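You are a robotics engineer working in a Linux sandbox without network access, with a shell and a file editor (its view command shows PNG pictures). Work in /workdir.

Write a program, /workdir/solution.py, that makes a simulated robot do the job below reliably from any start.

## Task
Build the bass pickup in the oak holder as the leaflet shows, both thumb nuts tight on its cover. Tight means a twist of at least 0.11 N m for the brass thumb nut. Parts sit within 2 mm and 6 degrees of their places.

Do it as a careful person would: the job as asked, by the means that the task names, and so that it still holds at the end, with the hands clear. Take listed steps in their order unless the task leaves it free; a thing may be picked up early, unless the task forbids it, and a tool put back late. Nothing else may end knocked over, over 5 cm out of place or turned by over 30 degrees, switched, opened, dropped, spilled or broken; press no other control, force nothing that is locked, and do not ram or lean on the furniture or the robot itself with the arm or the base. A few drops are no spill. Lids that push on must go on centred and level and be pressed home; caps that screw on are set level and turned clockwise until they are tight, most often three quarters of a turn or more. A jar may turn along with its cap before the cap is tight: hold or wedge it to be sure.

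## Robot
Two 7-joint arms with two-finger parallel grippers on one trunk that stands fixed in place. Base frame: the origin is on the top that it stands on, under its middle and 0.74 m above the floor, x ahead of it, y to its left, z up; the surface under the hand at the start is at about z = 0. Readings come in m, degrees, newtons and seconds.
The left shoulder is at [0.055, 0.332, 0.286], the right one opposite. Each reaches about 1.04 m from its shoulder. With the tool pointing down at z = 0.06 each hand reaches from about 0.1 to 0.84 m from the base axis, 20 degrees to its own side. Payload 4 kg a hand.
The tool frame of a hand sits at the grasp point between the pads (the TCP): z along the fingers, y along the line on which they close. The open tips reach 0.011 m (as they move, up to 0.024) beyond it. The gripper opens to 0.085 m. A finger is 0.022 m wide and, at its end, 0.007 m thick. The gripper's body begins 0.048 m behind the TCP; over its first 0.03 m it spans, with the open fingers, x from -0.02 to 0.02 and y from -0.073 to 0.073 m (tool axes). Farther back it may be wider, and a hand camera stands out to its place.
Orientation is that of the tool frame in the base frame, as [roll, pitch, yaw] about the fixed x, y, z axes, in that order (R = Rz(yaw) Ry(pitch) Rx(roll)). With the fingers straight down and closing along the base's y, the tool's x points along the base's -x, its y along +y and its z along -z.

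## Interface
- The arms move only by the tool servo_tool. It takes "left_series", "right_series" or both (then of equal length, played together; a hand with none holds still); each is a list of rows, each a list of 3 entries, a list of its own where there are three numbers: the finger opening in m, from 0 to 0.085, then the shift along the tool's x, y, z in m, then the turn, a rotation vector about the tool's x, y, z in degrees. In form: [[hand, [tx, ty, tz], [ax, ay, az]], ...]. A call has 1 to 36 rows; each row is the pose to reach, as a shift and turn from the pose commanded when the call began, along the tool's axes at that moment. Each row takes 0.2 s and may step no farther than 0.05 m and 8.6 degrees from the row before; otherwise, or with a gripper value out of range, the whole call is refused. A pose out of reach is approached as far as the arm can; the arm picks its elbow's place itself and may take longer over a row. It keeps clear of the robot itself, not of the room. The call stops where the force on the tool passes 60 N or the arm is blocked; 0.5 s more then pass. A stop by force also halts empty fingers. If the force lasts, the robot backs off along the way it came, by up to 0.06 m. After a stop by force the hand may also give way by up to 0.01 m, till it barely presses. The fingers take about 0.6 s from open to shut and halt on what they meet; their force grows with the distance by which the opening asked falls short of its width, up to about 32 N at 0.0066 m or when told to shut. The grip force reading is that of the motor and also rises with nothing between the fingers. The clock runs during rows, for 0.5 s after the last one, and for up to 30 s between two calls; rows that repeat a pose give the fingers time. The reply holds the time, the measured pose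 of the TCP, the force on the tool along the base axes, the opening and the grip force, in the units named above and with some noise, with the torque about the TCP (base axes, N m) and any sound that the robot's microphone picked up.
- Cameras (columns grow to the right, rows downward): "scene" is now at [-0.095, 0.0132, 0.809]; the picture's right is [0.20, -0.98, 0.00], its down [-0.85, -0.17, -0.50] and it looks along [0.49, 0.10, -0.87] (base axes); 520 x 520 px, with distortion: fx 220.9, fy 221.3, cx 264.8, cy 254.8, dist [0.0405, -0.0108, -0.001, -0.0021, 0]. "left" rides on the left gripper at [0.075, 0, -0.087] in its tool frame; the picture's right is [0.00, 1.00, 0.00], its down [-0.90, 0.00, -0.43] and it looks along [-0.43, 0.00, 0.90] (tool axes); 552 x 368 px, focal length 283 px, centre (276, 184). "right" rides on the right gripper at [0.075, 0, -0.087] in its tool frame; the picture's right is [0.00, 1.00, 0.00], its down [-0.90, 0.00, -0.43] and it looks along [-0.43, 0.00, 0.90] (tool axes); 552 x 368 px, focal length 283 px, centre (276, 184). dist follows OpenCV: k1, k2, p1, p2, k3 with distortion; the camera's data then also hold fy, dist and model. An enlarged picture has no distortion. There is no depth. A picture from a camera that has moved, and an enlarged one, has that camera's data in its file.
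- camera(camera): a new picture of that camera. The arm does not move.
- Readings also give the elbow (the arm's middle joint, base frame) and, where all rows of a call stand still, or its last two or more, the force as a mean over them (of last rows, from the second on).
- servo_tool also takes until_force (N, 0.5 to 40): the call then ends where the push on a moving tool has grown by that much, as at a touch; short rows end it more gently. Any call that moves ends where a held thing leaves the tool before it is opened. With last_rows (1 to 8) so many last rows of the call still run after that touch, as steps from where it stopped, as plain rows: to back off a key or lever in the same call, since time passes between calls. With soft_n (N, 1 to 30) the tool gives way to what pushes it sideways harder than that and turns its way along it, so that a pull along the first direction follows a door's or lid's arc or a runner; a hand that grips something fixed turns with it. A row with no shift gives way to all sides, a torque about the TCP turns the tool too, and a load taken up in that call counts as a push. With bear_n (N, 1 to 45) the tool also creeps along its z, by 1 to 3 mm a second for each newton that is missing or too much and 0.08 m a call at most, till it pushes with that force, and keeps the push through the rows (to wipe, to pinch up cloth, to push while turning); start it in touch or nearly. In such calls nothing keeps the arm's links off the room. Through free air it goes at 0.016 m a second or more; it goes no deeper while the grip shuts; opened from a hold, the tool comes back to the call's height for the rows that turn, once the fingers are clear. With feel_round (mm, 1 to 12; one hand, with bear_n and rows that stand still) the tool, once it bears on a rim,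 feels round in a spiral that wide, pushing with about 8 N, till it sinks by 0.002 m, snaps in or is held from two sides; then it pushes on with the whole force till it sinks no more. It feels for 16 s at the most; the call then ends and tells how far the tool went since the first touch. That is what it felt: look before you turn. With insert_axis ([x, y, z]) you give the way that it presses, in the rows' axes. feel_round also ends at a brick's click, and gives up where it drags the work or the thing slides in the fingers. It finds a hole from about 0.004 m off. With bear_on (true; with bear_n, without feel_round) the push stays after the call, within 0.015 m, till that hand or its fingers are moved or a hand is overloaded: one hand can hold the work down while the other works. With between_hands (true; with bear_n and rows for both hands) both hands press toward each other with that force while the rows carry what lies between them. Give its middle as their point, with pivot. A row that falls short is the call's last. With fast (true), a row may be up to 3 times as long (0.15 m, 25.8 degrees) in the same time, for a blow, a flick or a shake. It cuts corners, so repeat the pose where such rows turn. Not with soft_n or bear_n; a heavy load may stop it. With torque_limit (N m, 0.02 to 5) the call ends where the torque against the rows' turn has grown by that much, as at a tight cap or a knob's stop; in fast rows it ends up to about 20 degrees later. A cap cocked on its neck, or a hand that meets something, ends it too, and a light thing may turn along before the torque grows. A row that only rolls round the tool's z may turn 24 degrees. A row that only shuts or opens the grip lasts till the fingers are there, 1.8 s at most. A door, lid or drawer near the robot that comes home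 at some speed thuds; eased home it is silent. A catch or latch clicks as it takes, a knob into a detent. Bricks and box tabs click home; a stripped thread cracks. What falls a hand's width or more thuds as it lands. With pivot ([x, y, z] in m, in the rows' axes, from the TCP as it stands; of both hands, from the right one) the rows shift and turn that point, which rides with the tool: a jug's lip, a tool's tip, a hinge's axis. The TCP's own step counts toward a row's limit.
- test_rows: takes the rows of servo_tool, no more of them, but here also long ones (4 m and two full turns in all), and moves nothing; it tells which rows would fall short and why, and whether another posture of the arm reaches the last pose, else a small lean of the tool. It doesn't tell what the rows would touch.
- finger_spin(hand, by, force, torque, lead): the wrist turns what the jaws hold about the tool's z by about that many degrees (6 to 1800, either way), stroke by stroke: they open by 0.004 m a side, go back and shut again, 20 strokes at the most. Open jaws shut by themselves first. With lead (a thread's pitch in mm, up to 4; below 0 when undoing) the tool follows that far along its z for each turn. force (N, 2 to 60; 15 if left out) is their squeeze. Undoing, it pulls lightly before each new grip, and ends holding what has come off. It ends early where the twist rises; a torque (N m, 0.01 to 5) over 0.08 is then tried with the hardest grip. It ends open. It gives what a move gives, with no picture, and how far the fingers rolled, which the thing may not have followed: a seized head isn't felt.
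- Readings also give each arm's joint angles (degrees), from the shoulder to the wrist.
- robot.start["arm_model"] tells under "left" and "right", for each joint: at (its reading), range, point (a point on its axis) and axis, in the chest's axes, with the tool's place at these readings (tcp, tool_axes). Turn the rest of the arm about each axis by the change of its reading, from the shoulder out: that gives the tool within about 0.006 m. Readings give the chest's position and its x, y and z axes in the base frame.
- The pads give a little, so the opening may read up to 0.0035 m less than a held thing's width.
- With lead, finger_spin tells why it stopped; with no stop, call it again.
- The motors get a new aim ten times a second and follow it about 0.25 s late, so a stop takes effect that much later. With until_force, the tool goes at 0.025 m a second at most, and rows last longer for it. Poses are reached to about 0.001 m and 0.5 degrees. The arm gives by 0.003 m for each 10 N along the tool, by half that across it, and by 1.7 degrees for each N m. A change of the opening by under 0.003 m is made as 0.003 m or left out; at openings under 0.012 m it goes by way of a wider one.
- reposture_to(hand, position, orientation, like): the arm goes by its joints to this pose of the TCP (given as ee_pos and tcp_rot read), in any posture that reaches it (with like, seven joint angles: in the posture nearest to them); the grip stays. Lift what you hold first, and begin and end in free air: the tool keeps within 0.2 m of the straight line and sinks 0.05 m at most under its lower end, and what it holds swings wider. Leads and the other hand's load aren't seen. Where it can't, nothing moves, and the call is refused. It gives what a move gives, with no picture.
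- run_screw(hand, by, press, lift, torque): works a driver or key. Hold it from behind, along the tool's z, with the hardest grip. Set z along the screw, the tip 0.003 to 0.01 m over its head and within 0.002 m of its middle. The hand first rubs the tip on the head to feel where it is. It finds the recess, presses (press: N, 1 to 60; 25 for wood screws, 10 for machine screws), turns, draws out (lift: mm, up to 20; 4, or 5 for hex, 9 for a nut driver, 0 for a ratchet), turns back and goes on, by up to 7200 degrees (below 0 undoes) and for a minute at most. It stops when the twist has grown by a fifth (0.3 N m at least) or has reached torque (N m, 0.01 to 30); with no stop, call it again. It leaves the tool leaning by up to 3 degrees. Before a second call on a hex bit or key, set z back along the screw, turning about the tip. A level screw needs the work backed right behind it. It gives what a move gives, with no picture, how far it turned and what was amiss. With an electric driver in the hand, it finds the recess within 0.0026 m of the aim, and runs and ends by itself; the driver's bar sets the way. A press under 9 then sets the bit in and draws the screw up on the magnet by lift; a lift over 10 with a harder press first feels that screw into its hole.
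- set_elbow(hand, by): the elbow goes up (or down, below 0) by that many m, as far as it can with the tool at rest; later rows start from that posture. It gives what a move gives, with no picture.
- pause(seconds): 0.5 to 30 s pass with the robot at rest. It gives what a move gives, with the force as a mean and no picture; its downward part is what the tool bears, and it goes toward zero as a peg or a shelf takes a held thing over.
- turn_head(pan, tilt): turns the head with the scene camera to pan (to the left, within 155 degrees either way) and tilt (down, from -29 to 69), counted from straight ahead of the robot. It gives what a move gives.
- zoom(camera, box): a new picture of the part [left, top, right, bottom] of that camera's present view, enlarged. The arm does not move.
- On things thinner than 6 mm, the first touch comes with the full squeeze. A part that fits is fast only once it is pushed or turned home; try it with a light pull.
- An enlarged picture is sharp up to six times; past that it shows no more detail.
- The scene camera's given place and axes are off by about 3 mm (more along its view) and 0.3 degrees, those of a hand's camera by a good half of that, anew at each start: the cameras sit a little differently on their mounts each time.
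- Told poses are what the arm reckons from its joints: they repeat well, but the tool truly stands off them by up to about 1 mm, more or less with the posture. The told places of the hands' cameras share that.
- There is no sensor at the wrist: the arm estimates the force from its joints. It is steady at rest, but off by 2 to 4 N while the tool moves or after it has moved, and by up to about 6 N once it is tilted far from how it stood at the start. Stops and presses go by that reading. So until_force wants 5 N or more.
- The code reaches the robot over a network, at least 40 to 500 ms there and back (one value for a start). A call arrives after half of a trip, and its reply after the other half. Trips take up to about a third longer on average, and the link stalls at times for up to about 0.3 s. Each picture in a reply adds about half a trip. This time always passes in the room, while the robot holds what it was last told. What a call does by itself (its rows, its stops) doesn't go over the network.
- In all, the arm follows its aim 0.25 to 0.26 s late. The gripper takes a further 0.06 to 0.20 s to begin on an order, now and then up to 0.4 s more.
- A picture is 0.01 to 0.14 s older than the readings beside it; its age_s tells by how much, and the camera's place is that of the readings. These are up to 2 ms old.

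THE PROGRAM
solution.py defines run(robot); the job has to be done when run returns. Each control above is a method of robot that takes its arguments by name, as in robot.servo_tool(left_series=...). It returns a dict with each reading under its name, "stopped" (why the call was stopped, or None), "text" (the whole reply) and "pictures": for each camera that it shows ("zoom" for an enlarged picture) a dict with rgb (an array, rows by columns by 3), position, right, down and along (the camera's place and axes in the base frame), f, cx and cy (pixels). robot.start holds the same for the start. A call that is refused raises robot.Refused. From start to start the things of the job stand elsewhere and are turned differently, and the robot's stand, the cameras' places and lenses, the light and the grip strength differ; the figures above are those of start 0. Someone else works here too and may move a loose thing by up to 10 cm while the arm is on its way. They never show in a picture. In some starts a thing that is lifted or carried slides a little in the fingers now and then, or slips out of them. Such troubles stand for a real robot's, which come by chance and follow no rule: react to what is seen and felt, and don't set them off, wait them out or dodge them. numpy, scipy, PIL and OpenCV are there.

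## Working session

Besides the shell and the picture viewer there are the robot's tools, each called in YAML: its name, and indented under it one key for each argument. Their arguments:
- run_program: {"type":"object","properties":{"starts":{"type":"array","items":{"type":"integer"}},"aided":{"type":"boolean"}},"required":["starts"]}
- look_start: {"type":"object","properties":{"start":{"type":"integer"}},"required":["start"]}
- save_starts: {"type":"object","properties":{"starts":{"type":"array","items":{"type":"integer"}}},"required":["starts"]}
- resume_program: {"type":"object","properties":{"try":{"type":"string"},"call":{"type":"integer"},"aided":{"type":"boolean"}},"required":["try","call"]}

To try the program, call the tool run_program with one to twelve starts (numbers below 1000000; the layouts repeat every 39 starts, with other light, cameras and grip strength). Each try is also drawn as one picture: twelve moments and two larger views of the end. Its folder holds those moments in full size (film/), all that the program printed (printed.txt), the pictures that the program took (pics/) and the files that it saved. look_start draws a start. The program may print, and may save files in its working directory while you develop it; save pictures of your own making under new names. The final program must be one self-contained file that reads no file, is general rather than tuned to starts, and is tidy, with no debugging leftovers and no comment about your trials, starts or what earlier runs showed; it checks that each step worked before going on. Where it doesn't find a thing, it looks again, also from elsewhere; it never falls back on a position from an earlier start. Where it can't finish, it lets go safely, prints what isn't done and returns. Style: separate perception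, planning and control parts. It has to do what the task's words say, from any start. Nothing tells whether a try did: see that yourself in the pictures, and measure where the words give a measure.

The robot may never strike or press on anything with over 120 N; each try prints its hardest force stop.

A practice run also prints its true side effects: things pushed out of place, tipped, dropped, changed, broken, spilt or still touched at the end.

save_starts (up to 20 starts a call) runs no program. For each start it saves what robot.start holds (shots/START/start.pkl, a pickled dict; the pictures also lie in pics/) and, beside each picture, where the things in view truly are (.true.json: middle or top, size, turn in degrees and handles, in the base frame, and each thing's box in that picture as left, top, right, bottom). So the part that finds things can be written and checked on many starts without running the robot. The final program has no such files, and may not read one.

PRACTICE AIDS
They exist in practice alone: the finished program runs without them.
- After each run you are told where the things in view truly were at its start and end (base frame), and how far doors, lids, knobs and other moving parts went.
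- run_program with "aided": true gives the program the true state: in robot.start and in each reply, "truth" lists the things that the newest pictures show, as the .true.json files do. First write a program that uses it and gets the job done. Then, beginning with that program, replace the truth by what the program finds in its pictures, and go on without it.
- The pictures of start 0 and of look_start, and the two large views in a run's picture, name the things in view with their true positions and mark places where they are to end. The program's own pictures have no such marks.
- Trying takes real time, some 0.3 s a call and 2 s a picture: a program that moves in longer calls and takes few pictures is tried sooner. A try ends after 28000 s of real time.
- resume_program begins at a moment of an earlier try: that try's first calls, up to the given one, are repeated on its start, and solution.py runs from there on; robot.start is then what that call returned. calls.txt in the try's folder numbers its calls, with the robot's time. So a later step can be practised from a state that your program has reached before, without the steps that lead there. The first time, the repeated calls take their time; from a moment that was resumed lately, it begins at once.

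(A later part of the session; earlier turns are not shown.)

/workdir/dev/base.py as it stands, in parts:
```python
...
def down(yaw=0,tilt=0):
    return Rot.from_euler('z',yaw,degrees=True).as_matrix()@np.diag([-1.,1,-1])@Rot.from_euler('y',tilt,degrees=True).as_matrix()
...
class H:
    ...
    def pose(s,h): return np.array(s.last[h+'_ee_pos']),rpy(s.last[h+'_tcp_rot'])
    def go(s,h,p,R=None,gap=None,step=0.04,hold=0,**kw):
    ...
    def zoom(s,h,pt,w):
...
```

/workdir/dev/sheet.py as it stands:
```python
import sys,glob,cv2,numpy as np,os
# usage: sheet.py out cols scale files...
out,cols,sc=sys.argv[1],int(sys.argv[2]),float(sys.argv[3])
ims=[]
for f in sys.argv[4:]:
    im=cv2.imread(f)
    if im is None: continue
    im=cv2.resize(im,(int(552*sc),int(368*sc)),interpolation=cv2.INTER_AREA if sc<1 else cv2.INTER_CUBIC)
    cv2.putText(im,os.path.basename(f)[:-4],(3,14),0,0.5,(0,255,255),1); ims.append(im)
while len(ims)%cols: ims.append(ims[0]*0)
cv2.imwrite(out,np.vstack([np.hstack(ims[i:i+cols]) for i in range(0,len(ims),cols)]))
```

run_program:
  starts: [0]
  aided: true

```text
start 0: the program ran to its end; ended at 262 s after 112 calls; force stops 0; side effects: none; picture: runs/007_start0/film.png
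truly, at the start (base frame, m): pickup base plate middle [0.435, 0.107, 0.019], turned -110.0 degrees; bar magnet middle [0.21, 0.035, 0.003], turned -63.0 degrees; wound coil middle [0.139, 0.186, 0.007], turned -84.0 degrees; bar magnet middle [0.535, -0.226, 0.003], turned 123.0 degrees; wound coil middle [0.541, 0.365, 0.007], turned -73.0 degrees; steel pole middle [0.353, 0.367, 0.01], turned 124.0 degrees; steel pole middle [0.229, -0.016, 0.005], turned -155.0 degrees; steel pole middle [0.407, 0.223, 0.01], turned 45.0 degrees; steel pole middle [0.224, 0.171, 0.01], turned 97.0 degrees; steel pole middle [0.469, -0.044, 0.01], turned -91.0 degrees; steel pole middle [0.394, 0.364, 0.01], turned -124.0 degrees; steel pole middle [0.329, 0.238, 0.01], turned 164.0 degrees; steel pole middle [0.239, 0.141, 0.01], turned 56.0 degrees; steel pole middle [0.173, 0.38, 0.01], turned -134.0 degrees; steel pole middle [0.373, 0.29, 0.01], turned 69.0 degrees; pickup cover middle [0.402, -0.153, 0.012], turned -40.0 degrees
truly, at the end (base frame, m): pickup base plate middle [0.334, 0.077, 0.035], turned -90.0 degrees; bar magnet middle [0.321, 0.077, 0.024], turned -90.0 degrees; wound coil middle [0.345, 0.077, 0.035], turned -90.0 degrees; bar magnet middle [0.345, 0.078, 0.024], turned 90.0 degrees; wound coil middle [0.541, 0.365, 0.007], turned -73.0 degrees; steel pole middle [0.353, 0.367, 0.01], turned 124.0 degrees; steel pole middle [0.229, -0.017, 0.005], turned -153.0 degrees; steel pole middle [0.407, 0.223, 0.01], turned 45.0 degrees; steel pole middle [0.345, 0.095, 0.037], turned 124.0 degrees; steel pole middle [0.339, 0.062, 0.046], turned -94.0 degrees; steel pole middle [0.394, 0.364, 0.01], turned -124.0 degrees; steel pole middle [0.329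, 0.238, 0.01], turned 164.0 degrees; steel pole middle [0.239, 0.141, 0.01], turned 56.0 degrees; steel pole middle [0.173, 0.38, 0.01], turned -134.0 degrees; steel pole middle [0.373, 0.29, 0.01], turned 69.0 degrees; pickup cover middle [0.334, 0.076, 0.042], turned -90.0 degrees
 stopped in row 13 (right hand): the force on the tool changed by as much as was asked; the commanded pose now lies on the row's line, as far along as the tool got [-0.3, 0.1, 1.9] 0.014 31.7 [13.5, 55.3, -65.3, 104.7, 58.3, 61.5, 77.4]
    ["stopped in row 13 (right hand): the force on the tool changed by as much as was asked; the commanded pose now lies on the row's line, as far along as the tool got"]
   T []
   z rel seat 4.8
['time: 197.4', 'right_ee_pos: [0.3329, 0.0133, 0.0743]', 'right_tcp_rot: [-179.6, 0.0, -130.2]', 'right_force: [0.9, 0.4, 0.7]', 'right_mean force: [0.89, 0.42, 0.67]', 'right_ft_torque: [-0.12, -0.05, -0.17]', 'right_finger_gap: 0.0224', 'right_gripper_force: 0.0', 'right_joint angles: [76.3, 39.1, 37.0, 107.2, -32.3, 44.4, -151.9]', 'right_elbow: [0.13, -0.0712, 0.61]', 'fingers rolled: 850.0', 'strokes: 5']
   T []
['time: 228.0', 'right_ee_pos: [0.3333, 0.0128, 0.0747]', 'right_tcp_rot: [-179.7, -0.2, -76.2]', 'right_force: [-0.1, -1.3, 0.6]', 'right_mean force: [-0.12, -1.4, 0.57]', 'right_ft_torque: [0.06, 0.02, -0.05]', 'right_finger_gap: 0.0224', 'right_gripper_force: 0.1', 'right_joint angles: [67.2, 36.3, 23.0, 107.0, -20.2, 40.6, -109.0]', 'right_elbow: [0.1629, -0.1009, 0.6229]', 'fingers rolled: 181.0', 'strokes: 3', 'stopped: the twist at the wrist rose to the torque asked for']
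   T []
['time: 247.1', 'right_ee_pos: [0.3333, 0.0129, 0.0743]', 'right_tcp_rot: [-179.8, 0.0, -99.9]', 'right_force: [0.0, 0.6, -0.8]', 'right_mean force: [0.11, 0.55, -0.75]', 'right_ft_torque: [-0.06, -0.11, 0.01]', 'right_finger_gap: 0.0224', 'right_gripper_force: 0.0', 'right_joint angles: [71.4, 37.4, 29.5, 107.2, -26.2, 42.1, -127.0]', 'right_elbow: [0.1478, -0.0871, 0.6179]', 'fingers rolled: 79.0', 'strokes: 2', 'stopped: the twist at the wrist rose to the torque asked for']
   T []
['time: 260.1', 'right_ee_pos: [0.3337, 0.0131, 0.0739]', 'right_tcp_rot: [-179.8, 0.0, -128.2]', 'right_force: [-0.5, 0.4, 1.1]', 'right_mean force: [-0.33, 0.37, 1.08]', 'right_ft_torque: [-0.03, -0.1, -0.02]', 'right_finger_gap: 0.0224', 'right_gripper_force: 0.0', 'right_joint angles: [76.3, 39.2, 37.3, 107.2, -32.7, 44.6, -149.4]', 'right_elbow: [0.1299, -0.0701, 0.6088]', 'fingers rolled: 18.0', 'strokes: 2', 'stopped: the twist at the wrist rose to the torque asked for']
   T []
go right [0.3337 0.0131 0.1339] err [-0.5  0.   0.5] [ 0.  -0.1  0. ] None [0.8, -0.8, 0.5] 0.0304 0.0 [79.5, 33.4, 41.8, 104.0, -27.1, 53.0, -153.9]
real time 151 cpu 1
```

```bash
cd /workdir; grep -v '^    \["stop' runs/007_start0/printed.txt | sed 's/the force on the tool changed.*got//; s/ (right hand)//; s/  */ /g; s/ \[[-0-9., ]*\]$//' | cut -c1-200 | head -100;  f=($(ls runs/007_start0/pics/*.png | grep -v 000_)); echo ${#f[@]}; python3 dev/sheet.py /tmp/a.png 6 0.6 ${f[@]}
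```

```text
go left [0.16 0.3 0.56] err [ 12.2 3.2 -54.8] [0. 0. 0.] None [1.6, 0.8, 0.0] 0.0852 0.0
 ['left hand out of reach, approached as far as the arm can: row 5 (row 5: joint 6, 7 at its end (1 is at the shoulder); short by 0.018 m and 0.0 degrees)']
== late
go right [0.4348 0.1069 0.11 ] err [ 0.6 -0.2 -0.4] [ 0. -0.1 0.1] None [-0.1, -0.5, 0.3] 0.0652 0.1
go right [0.4348 0.1069 0.021 ] err [ 0. -0.2 -0.2] [ 0. -0. -0.1] None [-1.1, 1.3, 0.8] 0.0652 0.1
go right [0.4348 0.1069 0.021 ] err [ 0.1 -0.2 0.2] [ 0.1 -0. -0.1] None [-1.0, 1.3, 0.8] 0.0524 32.0
go right [0.4348 0.1069 0.1 ] err [ 0.2 -0.4 0.1] [-0. -0.1 -0.1] None [0.6, -0.9, -0.7] 0.0524 31.6
 T [(' plate', [0.436, 0.106, 0.098], -110.0, 0)]
go right [0.3341 0.0772 0.1 ] err [-0.1 -0.5 0.3] [0.1 0.2 0.2] None [0.2, 0.7, 0.7] 0.0524 31.7
go right [0.3341 0.0772 0.0585] err [ 0.5 -0.5 0.6] [0.2 0.2 0.3] None [0.6, -0.5, 0.0] 0.0524 32.2
 T [(' plate', [0.334, 0.076, 0.056], -91.0, 0)]
go right [0.3341 0.0772 0.0345] err [-0.1 0.1 2.8] [0.1 0. 0. ] None [-0.1, -1.4, 4.3] 0.0524 31.7
 T [(' plate', [0.334, 0.077, 0.035], -90.0, 0)]
 z rel seat 0.8
go right [0.334 0.0773 0.0373] err [ 0.1 0.1 -0.1] [ 0.1 -0. -0.1] None [0.7, -0.5, 0.3] 0.0576 0.0
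go right [0.3341 0.0772 0.1 ] err [-0.4 -0.6 0.4] [ 0.1 -0. -0.1] None [-0.4, -0.3, -0.3] 0.0576 0.2
 T [(' plate', [0.334, 0.077, 0.035], -90.0, 0)]
== gnet
go right [0.2099 0.0347 0.11 ] err [-0.5 -0.4 0.5] [-0.2 0.1 -0.3] None [-0.3, -0.7, 1.1] 0.0204 0.1
go right [0.2099 0.0347 0.0255] err [0.2 0.1 0.2] [ 0. 0.1 -0.1] None [0.4, -0.1, -0.2] 0.0204 0.0
go right [0.2099 0.0347 0.0255] err [0.2 0.2 0.1] [ 0. 0.1 -0.1] None [0.6, -0.1, -0.2] 0.0148 32.1
go right [0.2099 0.0347 0.1 ] err [ 0.2 -0.6 0.8] [ 0. 0.1 -0.1] None [-0.4, -0.8, 0.1] 0.0148 31.6
 T [('magnet', [0.21, 0.034, 0.078], -63.0, 0), ('l pole', [0.229, -0.017, 0.005], -153.0, 90)]
go right [0.3221 0.0772 0.1 ] err [ 0.8 -0.2 -0.2] [ 0.3 -0.2 0.2] None [0.7, 0.9, 0.0] 0.0148 31.9
go right [0.3221 0.0772 0.067 ] err [-0.2 -0.2 0. ] [-0. -0. 0.1] None [0.8, -0.8, -0.7] 0.0148 31.3
 T [('magnet', [0.322, 0.077, 0.045], -90.0, 0)]
go right [0.3221 0.0772 0.043 ] err [0.3 0.5 5. ] [-0. -0. 0.] stopped in row 13: [0.6, 0.6, 1.3] 0.0148 32.0
 T [('magnet', [0.323, 0.077, 0.026], -90.0, 0)]
 z rel seat 3.0
go right [0.3224 0.0777 0.048 ] err [ 0. -0.1 -0.1] [0. 0. 0.] None [0.9, 0.7, 0.9] 0.02 0.1
go right [0.3221 0.0772 0.1 ] err [-0.5 -0.7 0.6] [ 0. 0.1 -0. ] None [-0.1, -0.1, 1.1] 0.02 0.1
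 T [('magnet', [0.322, 0.077, 0.024], -90.0, 0)]
== gnet
go right [ 0.535 -0.226 0.11 ] err [-0.4 -1.2 -0.4] [ 0. 0.2 -0.1] None [0.9, -1.1, -0.3] 0.0268 0.1
go right [ 0.535 -0.226 0.0273] err [-0.4 -1.1 -0.4] [0. 0. 0.] None [-0.9, 0.1, 0.9] 0.0268 0.1
go right [ 0.535 -0.226 0.0273] err [-0.3 -1.1 0. ] [0. 0. 0.] None [-0.8, 0.4, 1.2] 0.0152 32.1
go right [ 0.535 -0.226 0.1 ] err [-0.5 -1.3 0.4] [-0. -0. 0.1] None [-0.4, 0.3, 0.0] 0.0152 32.1
 T [('magnet', [0.534, -0.226, 0.076], 123.0, 0)]
go right [0.3461 0.0772 0.1 ] err [ 0.1 -0.4 -0.5] [-0.1 -0.1 -0. ] None [0.4, 0.5, 0.2] 0.0152 31.9
go right [0.3461 0.0772 0.0688] err [-0.1 -0.4 0.5] [ 0. -0. -0.1] None [0.2, -0.2, -0.4] 0.0152 31.6
 T [('magnet', [0.322, 0.077, 0.024], -90.0, 0), ('magnet', [0.346, 0.078, 0.046], 90.0, 0)]
go right [0.3461 0.0772 0.0448] err [-0.3 -0.4 3.4] [ 0. -0. -0.1] stopped in row 13: [0.4, -0.3, 1.1] 0.0148 32.2
 T [('magnet', [0.323, 0.078, 0.024], -90.0, 0), ('magnet', [0.346, 0.078, 0.024], 90.0, 0)]
 z rel seat 1.4
go right [0.3458 0.0768 0.0482] err [ 0.1 0. -0.1] [-0. -0. -0.1] None [0.7, 0.0, 0.8] 0.02 0.0
go right [0.3461 0.0772 0.1 ] err [0.1 0.1 0.5] [ 0. 0.1 -0.1] None [0.0, -1.0, 0.3] 0.02 0.0
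 T [('magnet', [0.321, 0.078, 0.024], -90.0, 0), ('magnet', [0.345, 0.078, 0.024], 90.0, 0)]
== coil
go right [0.139 0.186 0.11 ] err [-0.4 0. 0. ] [ 0. -0.1 0.3] None [0.8, -1.0, 0.5] 0.0348 0.1
go right [0.139 0.186 0.0309] err [ 0.3 0.8 -0.4] [0.2 0. 0.3] None [-0.7, 0.0, 0.9] 0.0348 0.0
go right [0.139 0.186 0.0309] err [0.4 0.6 0.5] [0.2 0. 0.3] None [-1.3, -1.0, 3.4] 0.0228 31.5
go right [0.139 0.186 0.1 ] err [ 0. -0.2 0.2] [0.2 0. 0.3] None [-0.8, -0.2, -0.4] 0.0228 32.2
 T [('d coil', [0.139, 0.186, 0.076], -84.0, 0), ('l pole', [0.224, 0.171, 0.01], 97.0, 0)]
go right [0.3461 0.0772 0.1 ] err [-0.2 -0.2 -0.5] [ 0. -0.1 0.1] None [0.7, -0.7, -0.5] 0.0228 31.6
go right [0.3461 0.0772 0.0794] err [ 0. -0.9 -0.4] [-0.1 -0.1 0.1] None [0.0, -0.5, -0.4] 0.0228 31.7
 T [('d coil', [0.346, 0.076, 0.055], -90.0, 0)]
go right [0.3461 0.0772 0.0554] err [-0.1 0.1 3.8] [-0.1 -0. 0.1] stopped in row 12: [-0.4, -0.1, 2.5] 0.0228 31.5
 T [('d coil', [0.346, 0.077, 0.035], -90.0, 0)]
 z rel seat 1.8
go right [0.346 0.0773 0.0592] err [ 0. 0.1 -0.1] [0. 0. 0.] None [-0.3, 0.2, 2.0] 0.0284 0.0
go right [0.3461 0.0772 0.1 ] err [ 0.4 -0.6 0.7] [0. 0. 0.] None [-0.5, -0.3, 0.6] 0.0284 0.1
 T [('d coil', [0.346, 0.077, 0.035], -90.0, 0)]
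== pole
go right [0.2239 0.1709 0.11 ] err [ 0.8 -0.5 0.7] [0.2 0.1 0.1] None [1.0, -0.8, 0.6] 0.0212 0.0
go right [0.2239 0.1709 0.0342] err [-0.2 -0.3 0.2] [0.3 0.2 0.2] None [0.1, -1.0, 1.1] 0.0212 0.1
go right [0.2239 0.1709 0.0342] err [-0.2 -0.4 0.3] [0.2 0.2 0.2] None [0.0, -1.0, 1.5] 0.0092 32.0
go right [0.2239 0.1709 0.1 ] err [ 0.8 -0.9 0.7] [0.3 0.2 0.2] None [0.5, 1.0, 0.0] 0.0092 31.7
 T [('l pole', [0.224, 0.17, 0.076], 97.0, 1), ('l pole', [0.239, 0.141, 0.01], 56.0, 0)]
go right [0.3461 0.0952 0.1 ] err [ 0.5 -0.1 0. ] [0.1 0.1 0.2] None [0.4, -0.5, -0.4] 0.0092 31.8
go right [0.3461 0.0952 0.0827] err [ 0.1 -0.3 0.4] [0.1 0.1 0.3] None [1.1, -0.3, 1.3] 0.0092 32.4
 T [('l pole', [0.346, 0.094, 0.058], 127.0, 1)]
go right [0.3461 0.0952 0.0667] err [ 0. -0.1 0.1] [0.1 0.1 0.2] None [-0.4, -0.2, 0.5] 0.0092 31.8
 T [('l pole', [0.346, 0.095, 0.042], 127.0, 1)]
 z rel seat 6.1
go right [0.3461 0.0951 0.0668] err [-0.1 0. -0.2] [0.1 0.1 0.3] None [-0.4, -0.2, 0.6] 0.0144 0.0
go right [0.3461 0.0952 0.1 ] err [ 0.2 -0.4 0.3] [0.1 0.1 0.3] None [0.0, 0.0, 0.6] 0.0144 0.0
 T [('l pole', [0.346, 0.094, 0.037], 125.0, 0)]
== pole
go right [ 0.469 -0.044 0.11 ] err [ 0. -0.8 -0.1] [-0.1 0.2 0.1] None [-0.1, 1.1, 1.1] 0.0212 0.1
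go right [ 0.469 -0.044 0.0342] err [ 0.1 -0.4 -0.8] [0.1 0.1 0.1] None [0.7, 0.2, 0.8] 0.0212 0.0
go right [ 0.469 -0.044 0.0342] err [ 0.1 -0.3 -0.4] [-0. 0.1 0.1] None [0.8, 0.3, 1.4] 0.0096 32.1
go right [ 0.469 -0.044 0.1 ] err [0.2 0.3 0.2] [-0. 0.1 0.1] None [0.1, -0.3, 0.3] 0.0096 31.7
 T [('l pole', [0.469, -0.044, 0.076], -91.0, 0)]
go right [0.3476 0.0592 0.1 ] err [-0.5 -0.6 0.4] [0.1 0. 0.2] None [-0.1, -0.8, -0.4] 0.0096 31.9
go right [0.3476 0.0592 0.0827] err [-0.3 -0.4 -0.7] [0.1 0.2 0.1] None [0.3, 0.3, -0.2] 0.0096 32.3
 T [('l pole', [0.346, 0.094, 0.037], 125.0, 0), ('l pole', [0.348, 0.058, 0.058], -91.0, 0)]
go right [0.3476 0.0592 0.0667] err [0.4 0.1 8.6] [-0. 0.1 0.1] stopped in row 8: [0.0, 0.2, 2.4] 0.0096 31.6
 T [('l pole', [0.346, 0.095, 0.037], 125.0, 0), ('l pole', [0.348, 0.059, 0.051], -91.0, 0)]
 z rel seat 14.6
go right [0.348 0.0593 0.0753] err [0. 0. 0.] [0. 0. 0.] None [0.4, 0.4, 1.3] 0.014 0.0
go right [0.3476 0.0592 0.1 ] err [ 0.1 -0. 0.3] [0. 0. 0.] None [-0.4, 0.8, 0.0] 0.014 0.0
 T [('l pole', [0.346, 0.095, 0.037], 125.0, 0), ('l pole', [0.343, 0.058, 0.046], -94.0, 70)]
== over
go right [ 0.4021 -0.1526 0.11 ] err [ 0. -1. 0.4] [-0.3 0.2 -0.2] None [0.9, -0.4, 0.9] 0.0648 0.1
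go right [ 0.4021 -0.1526 0.0304] err [ 0.3 -0.2 0. ] [-0.2 0.1 -0.3] None [1.2, 0.8, 0.9] 0.0648 0.1
go right [ 0.4021 -0.1526 0.0304] err [ 0.3 -0.2 -0.2] [-0.1 0.1 -0.3] None [1.2, 0.7, 0.9] 0.0524 32.0
go right [ 0.4021 -0.1526 0.1 ] err [ 0. -0.6 0.5] [-0.2 0.1 -0.3] None [-0.7, 0.7, -0.4] 0.0524 32.2
 T [(' cover', [0.402, -0.153, 0.082], -40.0, 0)]
go right [0.3341 0.0772 0.1 ] err [-0.1 -0. -0.4] [-0. -0.3 -0.2] None [-0.5, -1.3, -0.3] 0.0524 31.5
go right [0.3341 0.0772 0.085 ] err [-0.1 0.1 0. ] [ 0. -0. -0.4] None [0.9, -0.5, 0.0] 0.0524 31.6
36
```

View /tmp/a.png

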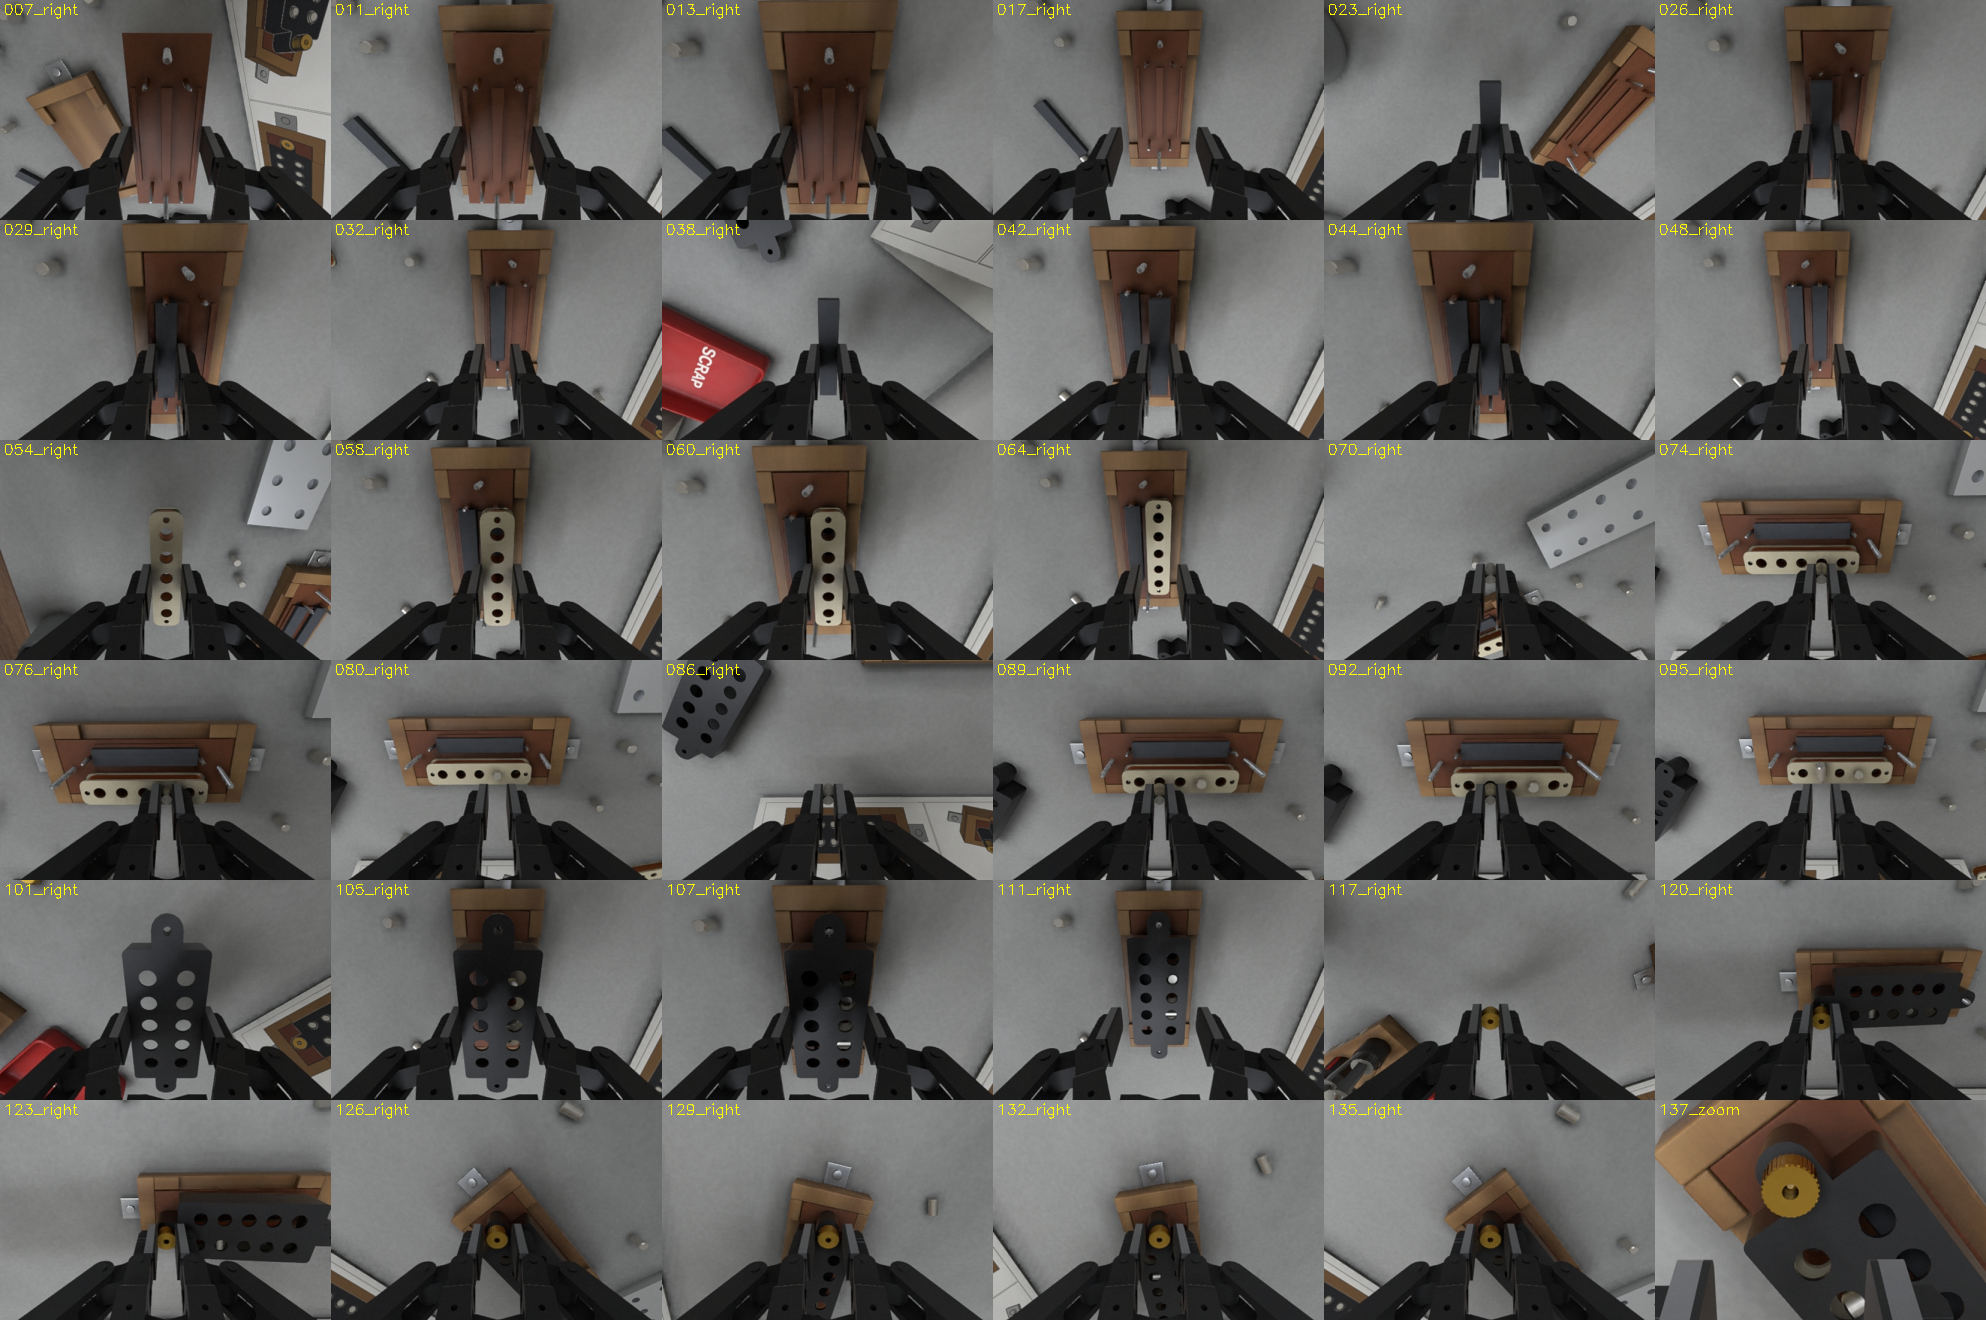

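```bash
cd /workdir
cat dev/base.py > solution.py; cat >> solution.py <<'E'
def run(robot):
    h=H(robot)
    def rp(hand,**kw):
        t=h.last['time']
        try:
            r=h.last=robot.reposture_to(hand=hand,**kw); h.cmd[hand]=h.pose(hand)
            print('OK',kw,round(r['time']-t,1),r[hand+'_ee_pos'],r[hand+'_joint angles'],r[hand+'_elbow'],r['stopped'],[l for l in r['text'].split('\n') if not l.startswith(('left_','right_','chest','head','time'))])
        except robot.Refused as e: print('refused',kw,e)
    rp('right',position=[0.62,0.05,0.08],orientation=[180,0,180])
    rp('right',position=[0.3,-0.12,0.02],orientation=[180,0,180])
    rp('right',position=[0.3,-0.12,0.04],orientation=[180,0,180])
    rp('right',position=[0.3,-0.12,0.07],orientation=[180,0,180])
    rp('right',position=[0.334,0.077,0.05],orientation=[180,0,180])
    rp('right',position=[0.334,0.077,0.08],orientation=[180,0,90])
    rp('right',position=[0.15,-0.55,0.4],orientation=[180,0,150])
    rp('left',position=[0.45,0.25,0.15],orientation=[180,0,180],like=[60,60,80,90,-60,80,-170])
    rp('left',position=[0.45,0.25,0.15],orientation=[180,0,180],like=[0,30,0,90,0,60,170])
    rp('left',position=[0.45,0.3,0.15],orientation=[180,0,90])
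    R=Rot.from_euler('x',35,degrees=True).as_matrix()@down(90)
    h.go('left',[0.45,0.36,0.12],R,gap=0.0)
    h.go('left',[0.45,0.39,0.12],R,hold=2)
    h.go('left',[0.45,0.45,0.12],R,step=0.002,until_force=6); print(h.pose('left')[0]+h.pose('left')[1]@[0,0,0.0241],h.pose('left')[1])
    h.go('left',[0.45,0.3,0.15],R)
    rp('left',position=[0.4,0.25,0.85],orientation=[0,90,0],like=[0,-30,0,80,0,40,90])
    for pan,tilt in((0,0),(70,0),(150,10),(-150,10),(-70,20),(0,-29),(-20,60)):
        robot.turn_head(pan=pan,tilt=tilt); robot.camera(camera='scene')
    robot.zoom(camera='scene',box=[200,150,420,370])
E
cat dev/rec.py >> solution.py
```

```text
(no output)
```

run_program:
  starts: [0]

```text
start 0: the program ran to its end; ended at 77 s after 30 calls; force stops 1, the hardest at 60 N; side effects: none; picture: runs/008_start0/film.png
truly, at the start (base frame, m): pickup base plate middle [0.435, 0.107, 0.019], turned -110.0 degrees; bar magnet middle [0.21, 0.035, 0.003], turned -63.0 degrees; wound coil middle [0.139, 0.186, 0.007], turned -84.0 degrees; bar magnet middle [0.535, -0.226, 0.003], turned 123.0 degrees; wound coil middle [0.541, 0.365, 0.007], turned -73.0 degrees; steel pole middle [0.353, 0.367, 0.01], turned 124.0 degrees; steel pole middle [0.229, -0.016, 0.005], turned -155.0 degrees; steel pole middle [0.407, 0.223, 0.01], turned 45.0 degrees; steel pole middle [0.224, 0.171, 0.01], turned 97.0 degrees; steel pole middle [0.469, -0.044, 0.01], turned -91.0 degrees; steel pole middle [0.394, 0.364, 0.01], turned -124.0 degrees; steel pole middle [0.329, 0.238, 0.01], turned 164.0 degrees; steel pole middle [0.239, 0.141, 0.01], turned 56.0 degrees; steel pole middle [0.173, 0.38, 0.01], turned -134.0 degrees; steel pole middle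 [0.373, 0.29, 0.01], turned 69.0 degrees; pickup cover middle [0.402, -0.153, 0.012], turned -40.0 degrees
truly, at the end (base frame, m): pickup base plate middle [0.435, 0.107, 0.019], turned -110.0 degrees; bar magnet middle [0.21, 0.035, 0.003], turned -63.0 degrees; wound coil middle [0.139, 0.186, 0.007], turned -84.0 degrees; bar magnet middle [0.535, -0.226, 0.003], turned 123.0 degrees; wound coil middle [0.541, 0.365, 0.007], turned -73.0 degrees; steel pole middle [0.353, 0.367, 0.01], turned 124.0 degrees; steel pole middle [0.229, -0.016, 0.005], turned -155.0 degrees; steel pole middle [0.407, 0.223, 0.01], turned 45.0 degrees; steel pole middle [0.224, 0.171, 0.01], turned 97.0 degrees; steel pole middle [0.469, -0.044, 0.01], turned -91.0 degrees; steel pole middle [0.394, 0.364, 0.01], turned -124.0 degrees; steel pole middle [0.329, 0.238, 0.01], turned 164.0 degrees; steel pole middle [0.239, 0.141, 0.01], turned 56.0 degrees; steel pole middle [0.173, 0.38, 0.01], turned -134.0 degrees; steel pole middle [0.373, 0.29, 0.01], turned 69.0 degrees; pickup cover middle [0.402, -0.153, 0.012], turned -40.0 degrees
ops so far: 4, the hardest at 60 N', 'stopped (left hand): the arm was blocked; the commanded pose is now the measured one']
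go left [0.45 0.36 0.12] err [-27.   -5.2  34. ] [ 8.8  2.9 17.8] None [0.7, 1.5, -0.3] 0.0 26.0 [-133.9, -108.3, -31.1, 121.1, -72.9, 117.4, -175.2]
    ['left hand out of reach, approached as far as the arm can: row 15 (row 15: joint 6, 7 at its end (1 is at the shoulder); short by 0.011 m and 5.0 degrees)', 'hardest press of base, trunk or arm so far: 79 N', 'stops so far: 4, the hardest at 60 N']
go left [0.45 0.39 0.12] err [-17.1  -7.8  33.5] [ 8.9  3.  17.9] None [-0.4, 1.2, -0.2] 0.0 25.6 [-134.3, -105.1, -37.5, 121.1, -74.7, 110.6, -174.3]
    ['hardest press of base, trunk or arm so far: 79 N', 'stops so far: 4, the hardest at 60 N']
go left [0.45 0.45 0.12] err [ -0.4 -21.6  30.6] [ 8.9  3.  17.9] stopped in row 27 (left hand): the force on the tool changed by as much as was asked; the commanded pose now lies on the row's line, as far along as the tool got [-0.1, 1.9, 0.2] 0.0 26.0 [-135.8, -99.1, -48.1, 120.0, -77.3, 99.1, -172.6]
    ['hardest press of base, trunk or arm so far: 79 N', 'stops so far: 4, the hardest at 60 N', "stopped in row 27 (left hand): the force on the tool changed by as much as was asked; the commanded pose now lies on the row's line, as far along as the tool got"]
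[0.45307182 0.4405457  0.1300759 ] [[-0.30972259 -0.93985052  0.14405875]
 [-0.79439736  0.33903713  0.50397089]
 [-0.52249856  0.04165128 -0.85162223]]
go left [0.45 0.3  0.15] err [ -2.3 108.4   1.1] [ 7.6  2.5 15. ] None [-0.3, 3.4, 0.2] 0.0 25.8 [-143.1, -109.1, -31.7, 118.9, -79.2, 117.3, -175.3]
    ['left hand out of reach, approached as far as the arm can: row 1 (row 1: joint 6, 7 at its end (1 is at the shoulder); short by 0.012 m and 2.0 degrees)', 'hardest press of base, trunk or arm so far: 79 N', 'stops so far: 4, the hardest at 60 N']
OK {'position': [0.4, 0.25, 0.85], 'orientation': [0, 90, 0], 'like': [0, -30, 0, 80, 0, 40, 90]} 14.6 [0.4043, 0.2398, 0.818] [9.3, -26.0, -19.7, 81.2, 41.4, 50.0, 114.2] [-0.1229, 0.3661, 0.663] stopped (left hand): the arm was blocked (upper arm on something outside); the commanded pose is now the measured one ['the left upper arm leant on something, up to 52 N', 'hardest press of base, trunk or arm so far: 79 N', 'stops so far: 5, the hardest at 60 N', 'stopped (left hand): the arm was blocked (upper arm on something outside); the commanded pose is now the measured one']
real time 25 cpu 1
```

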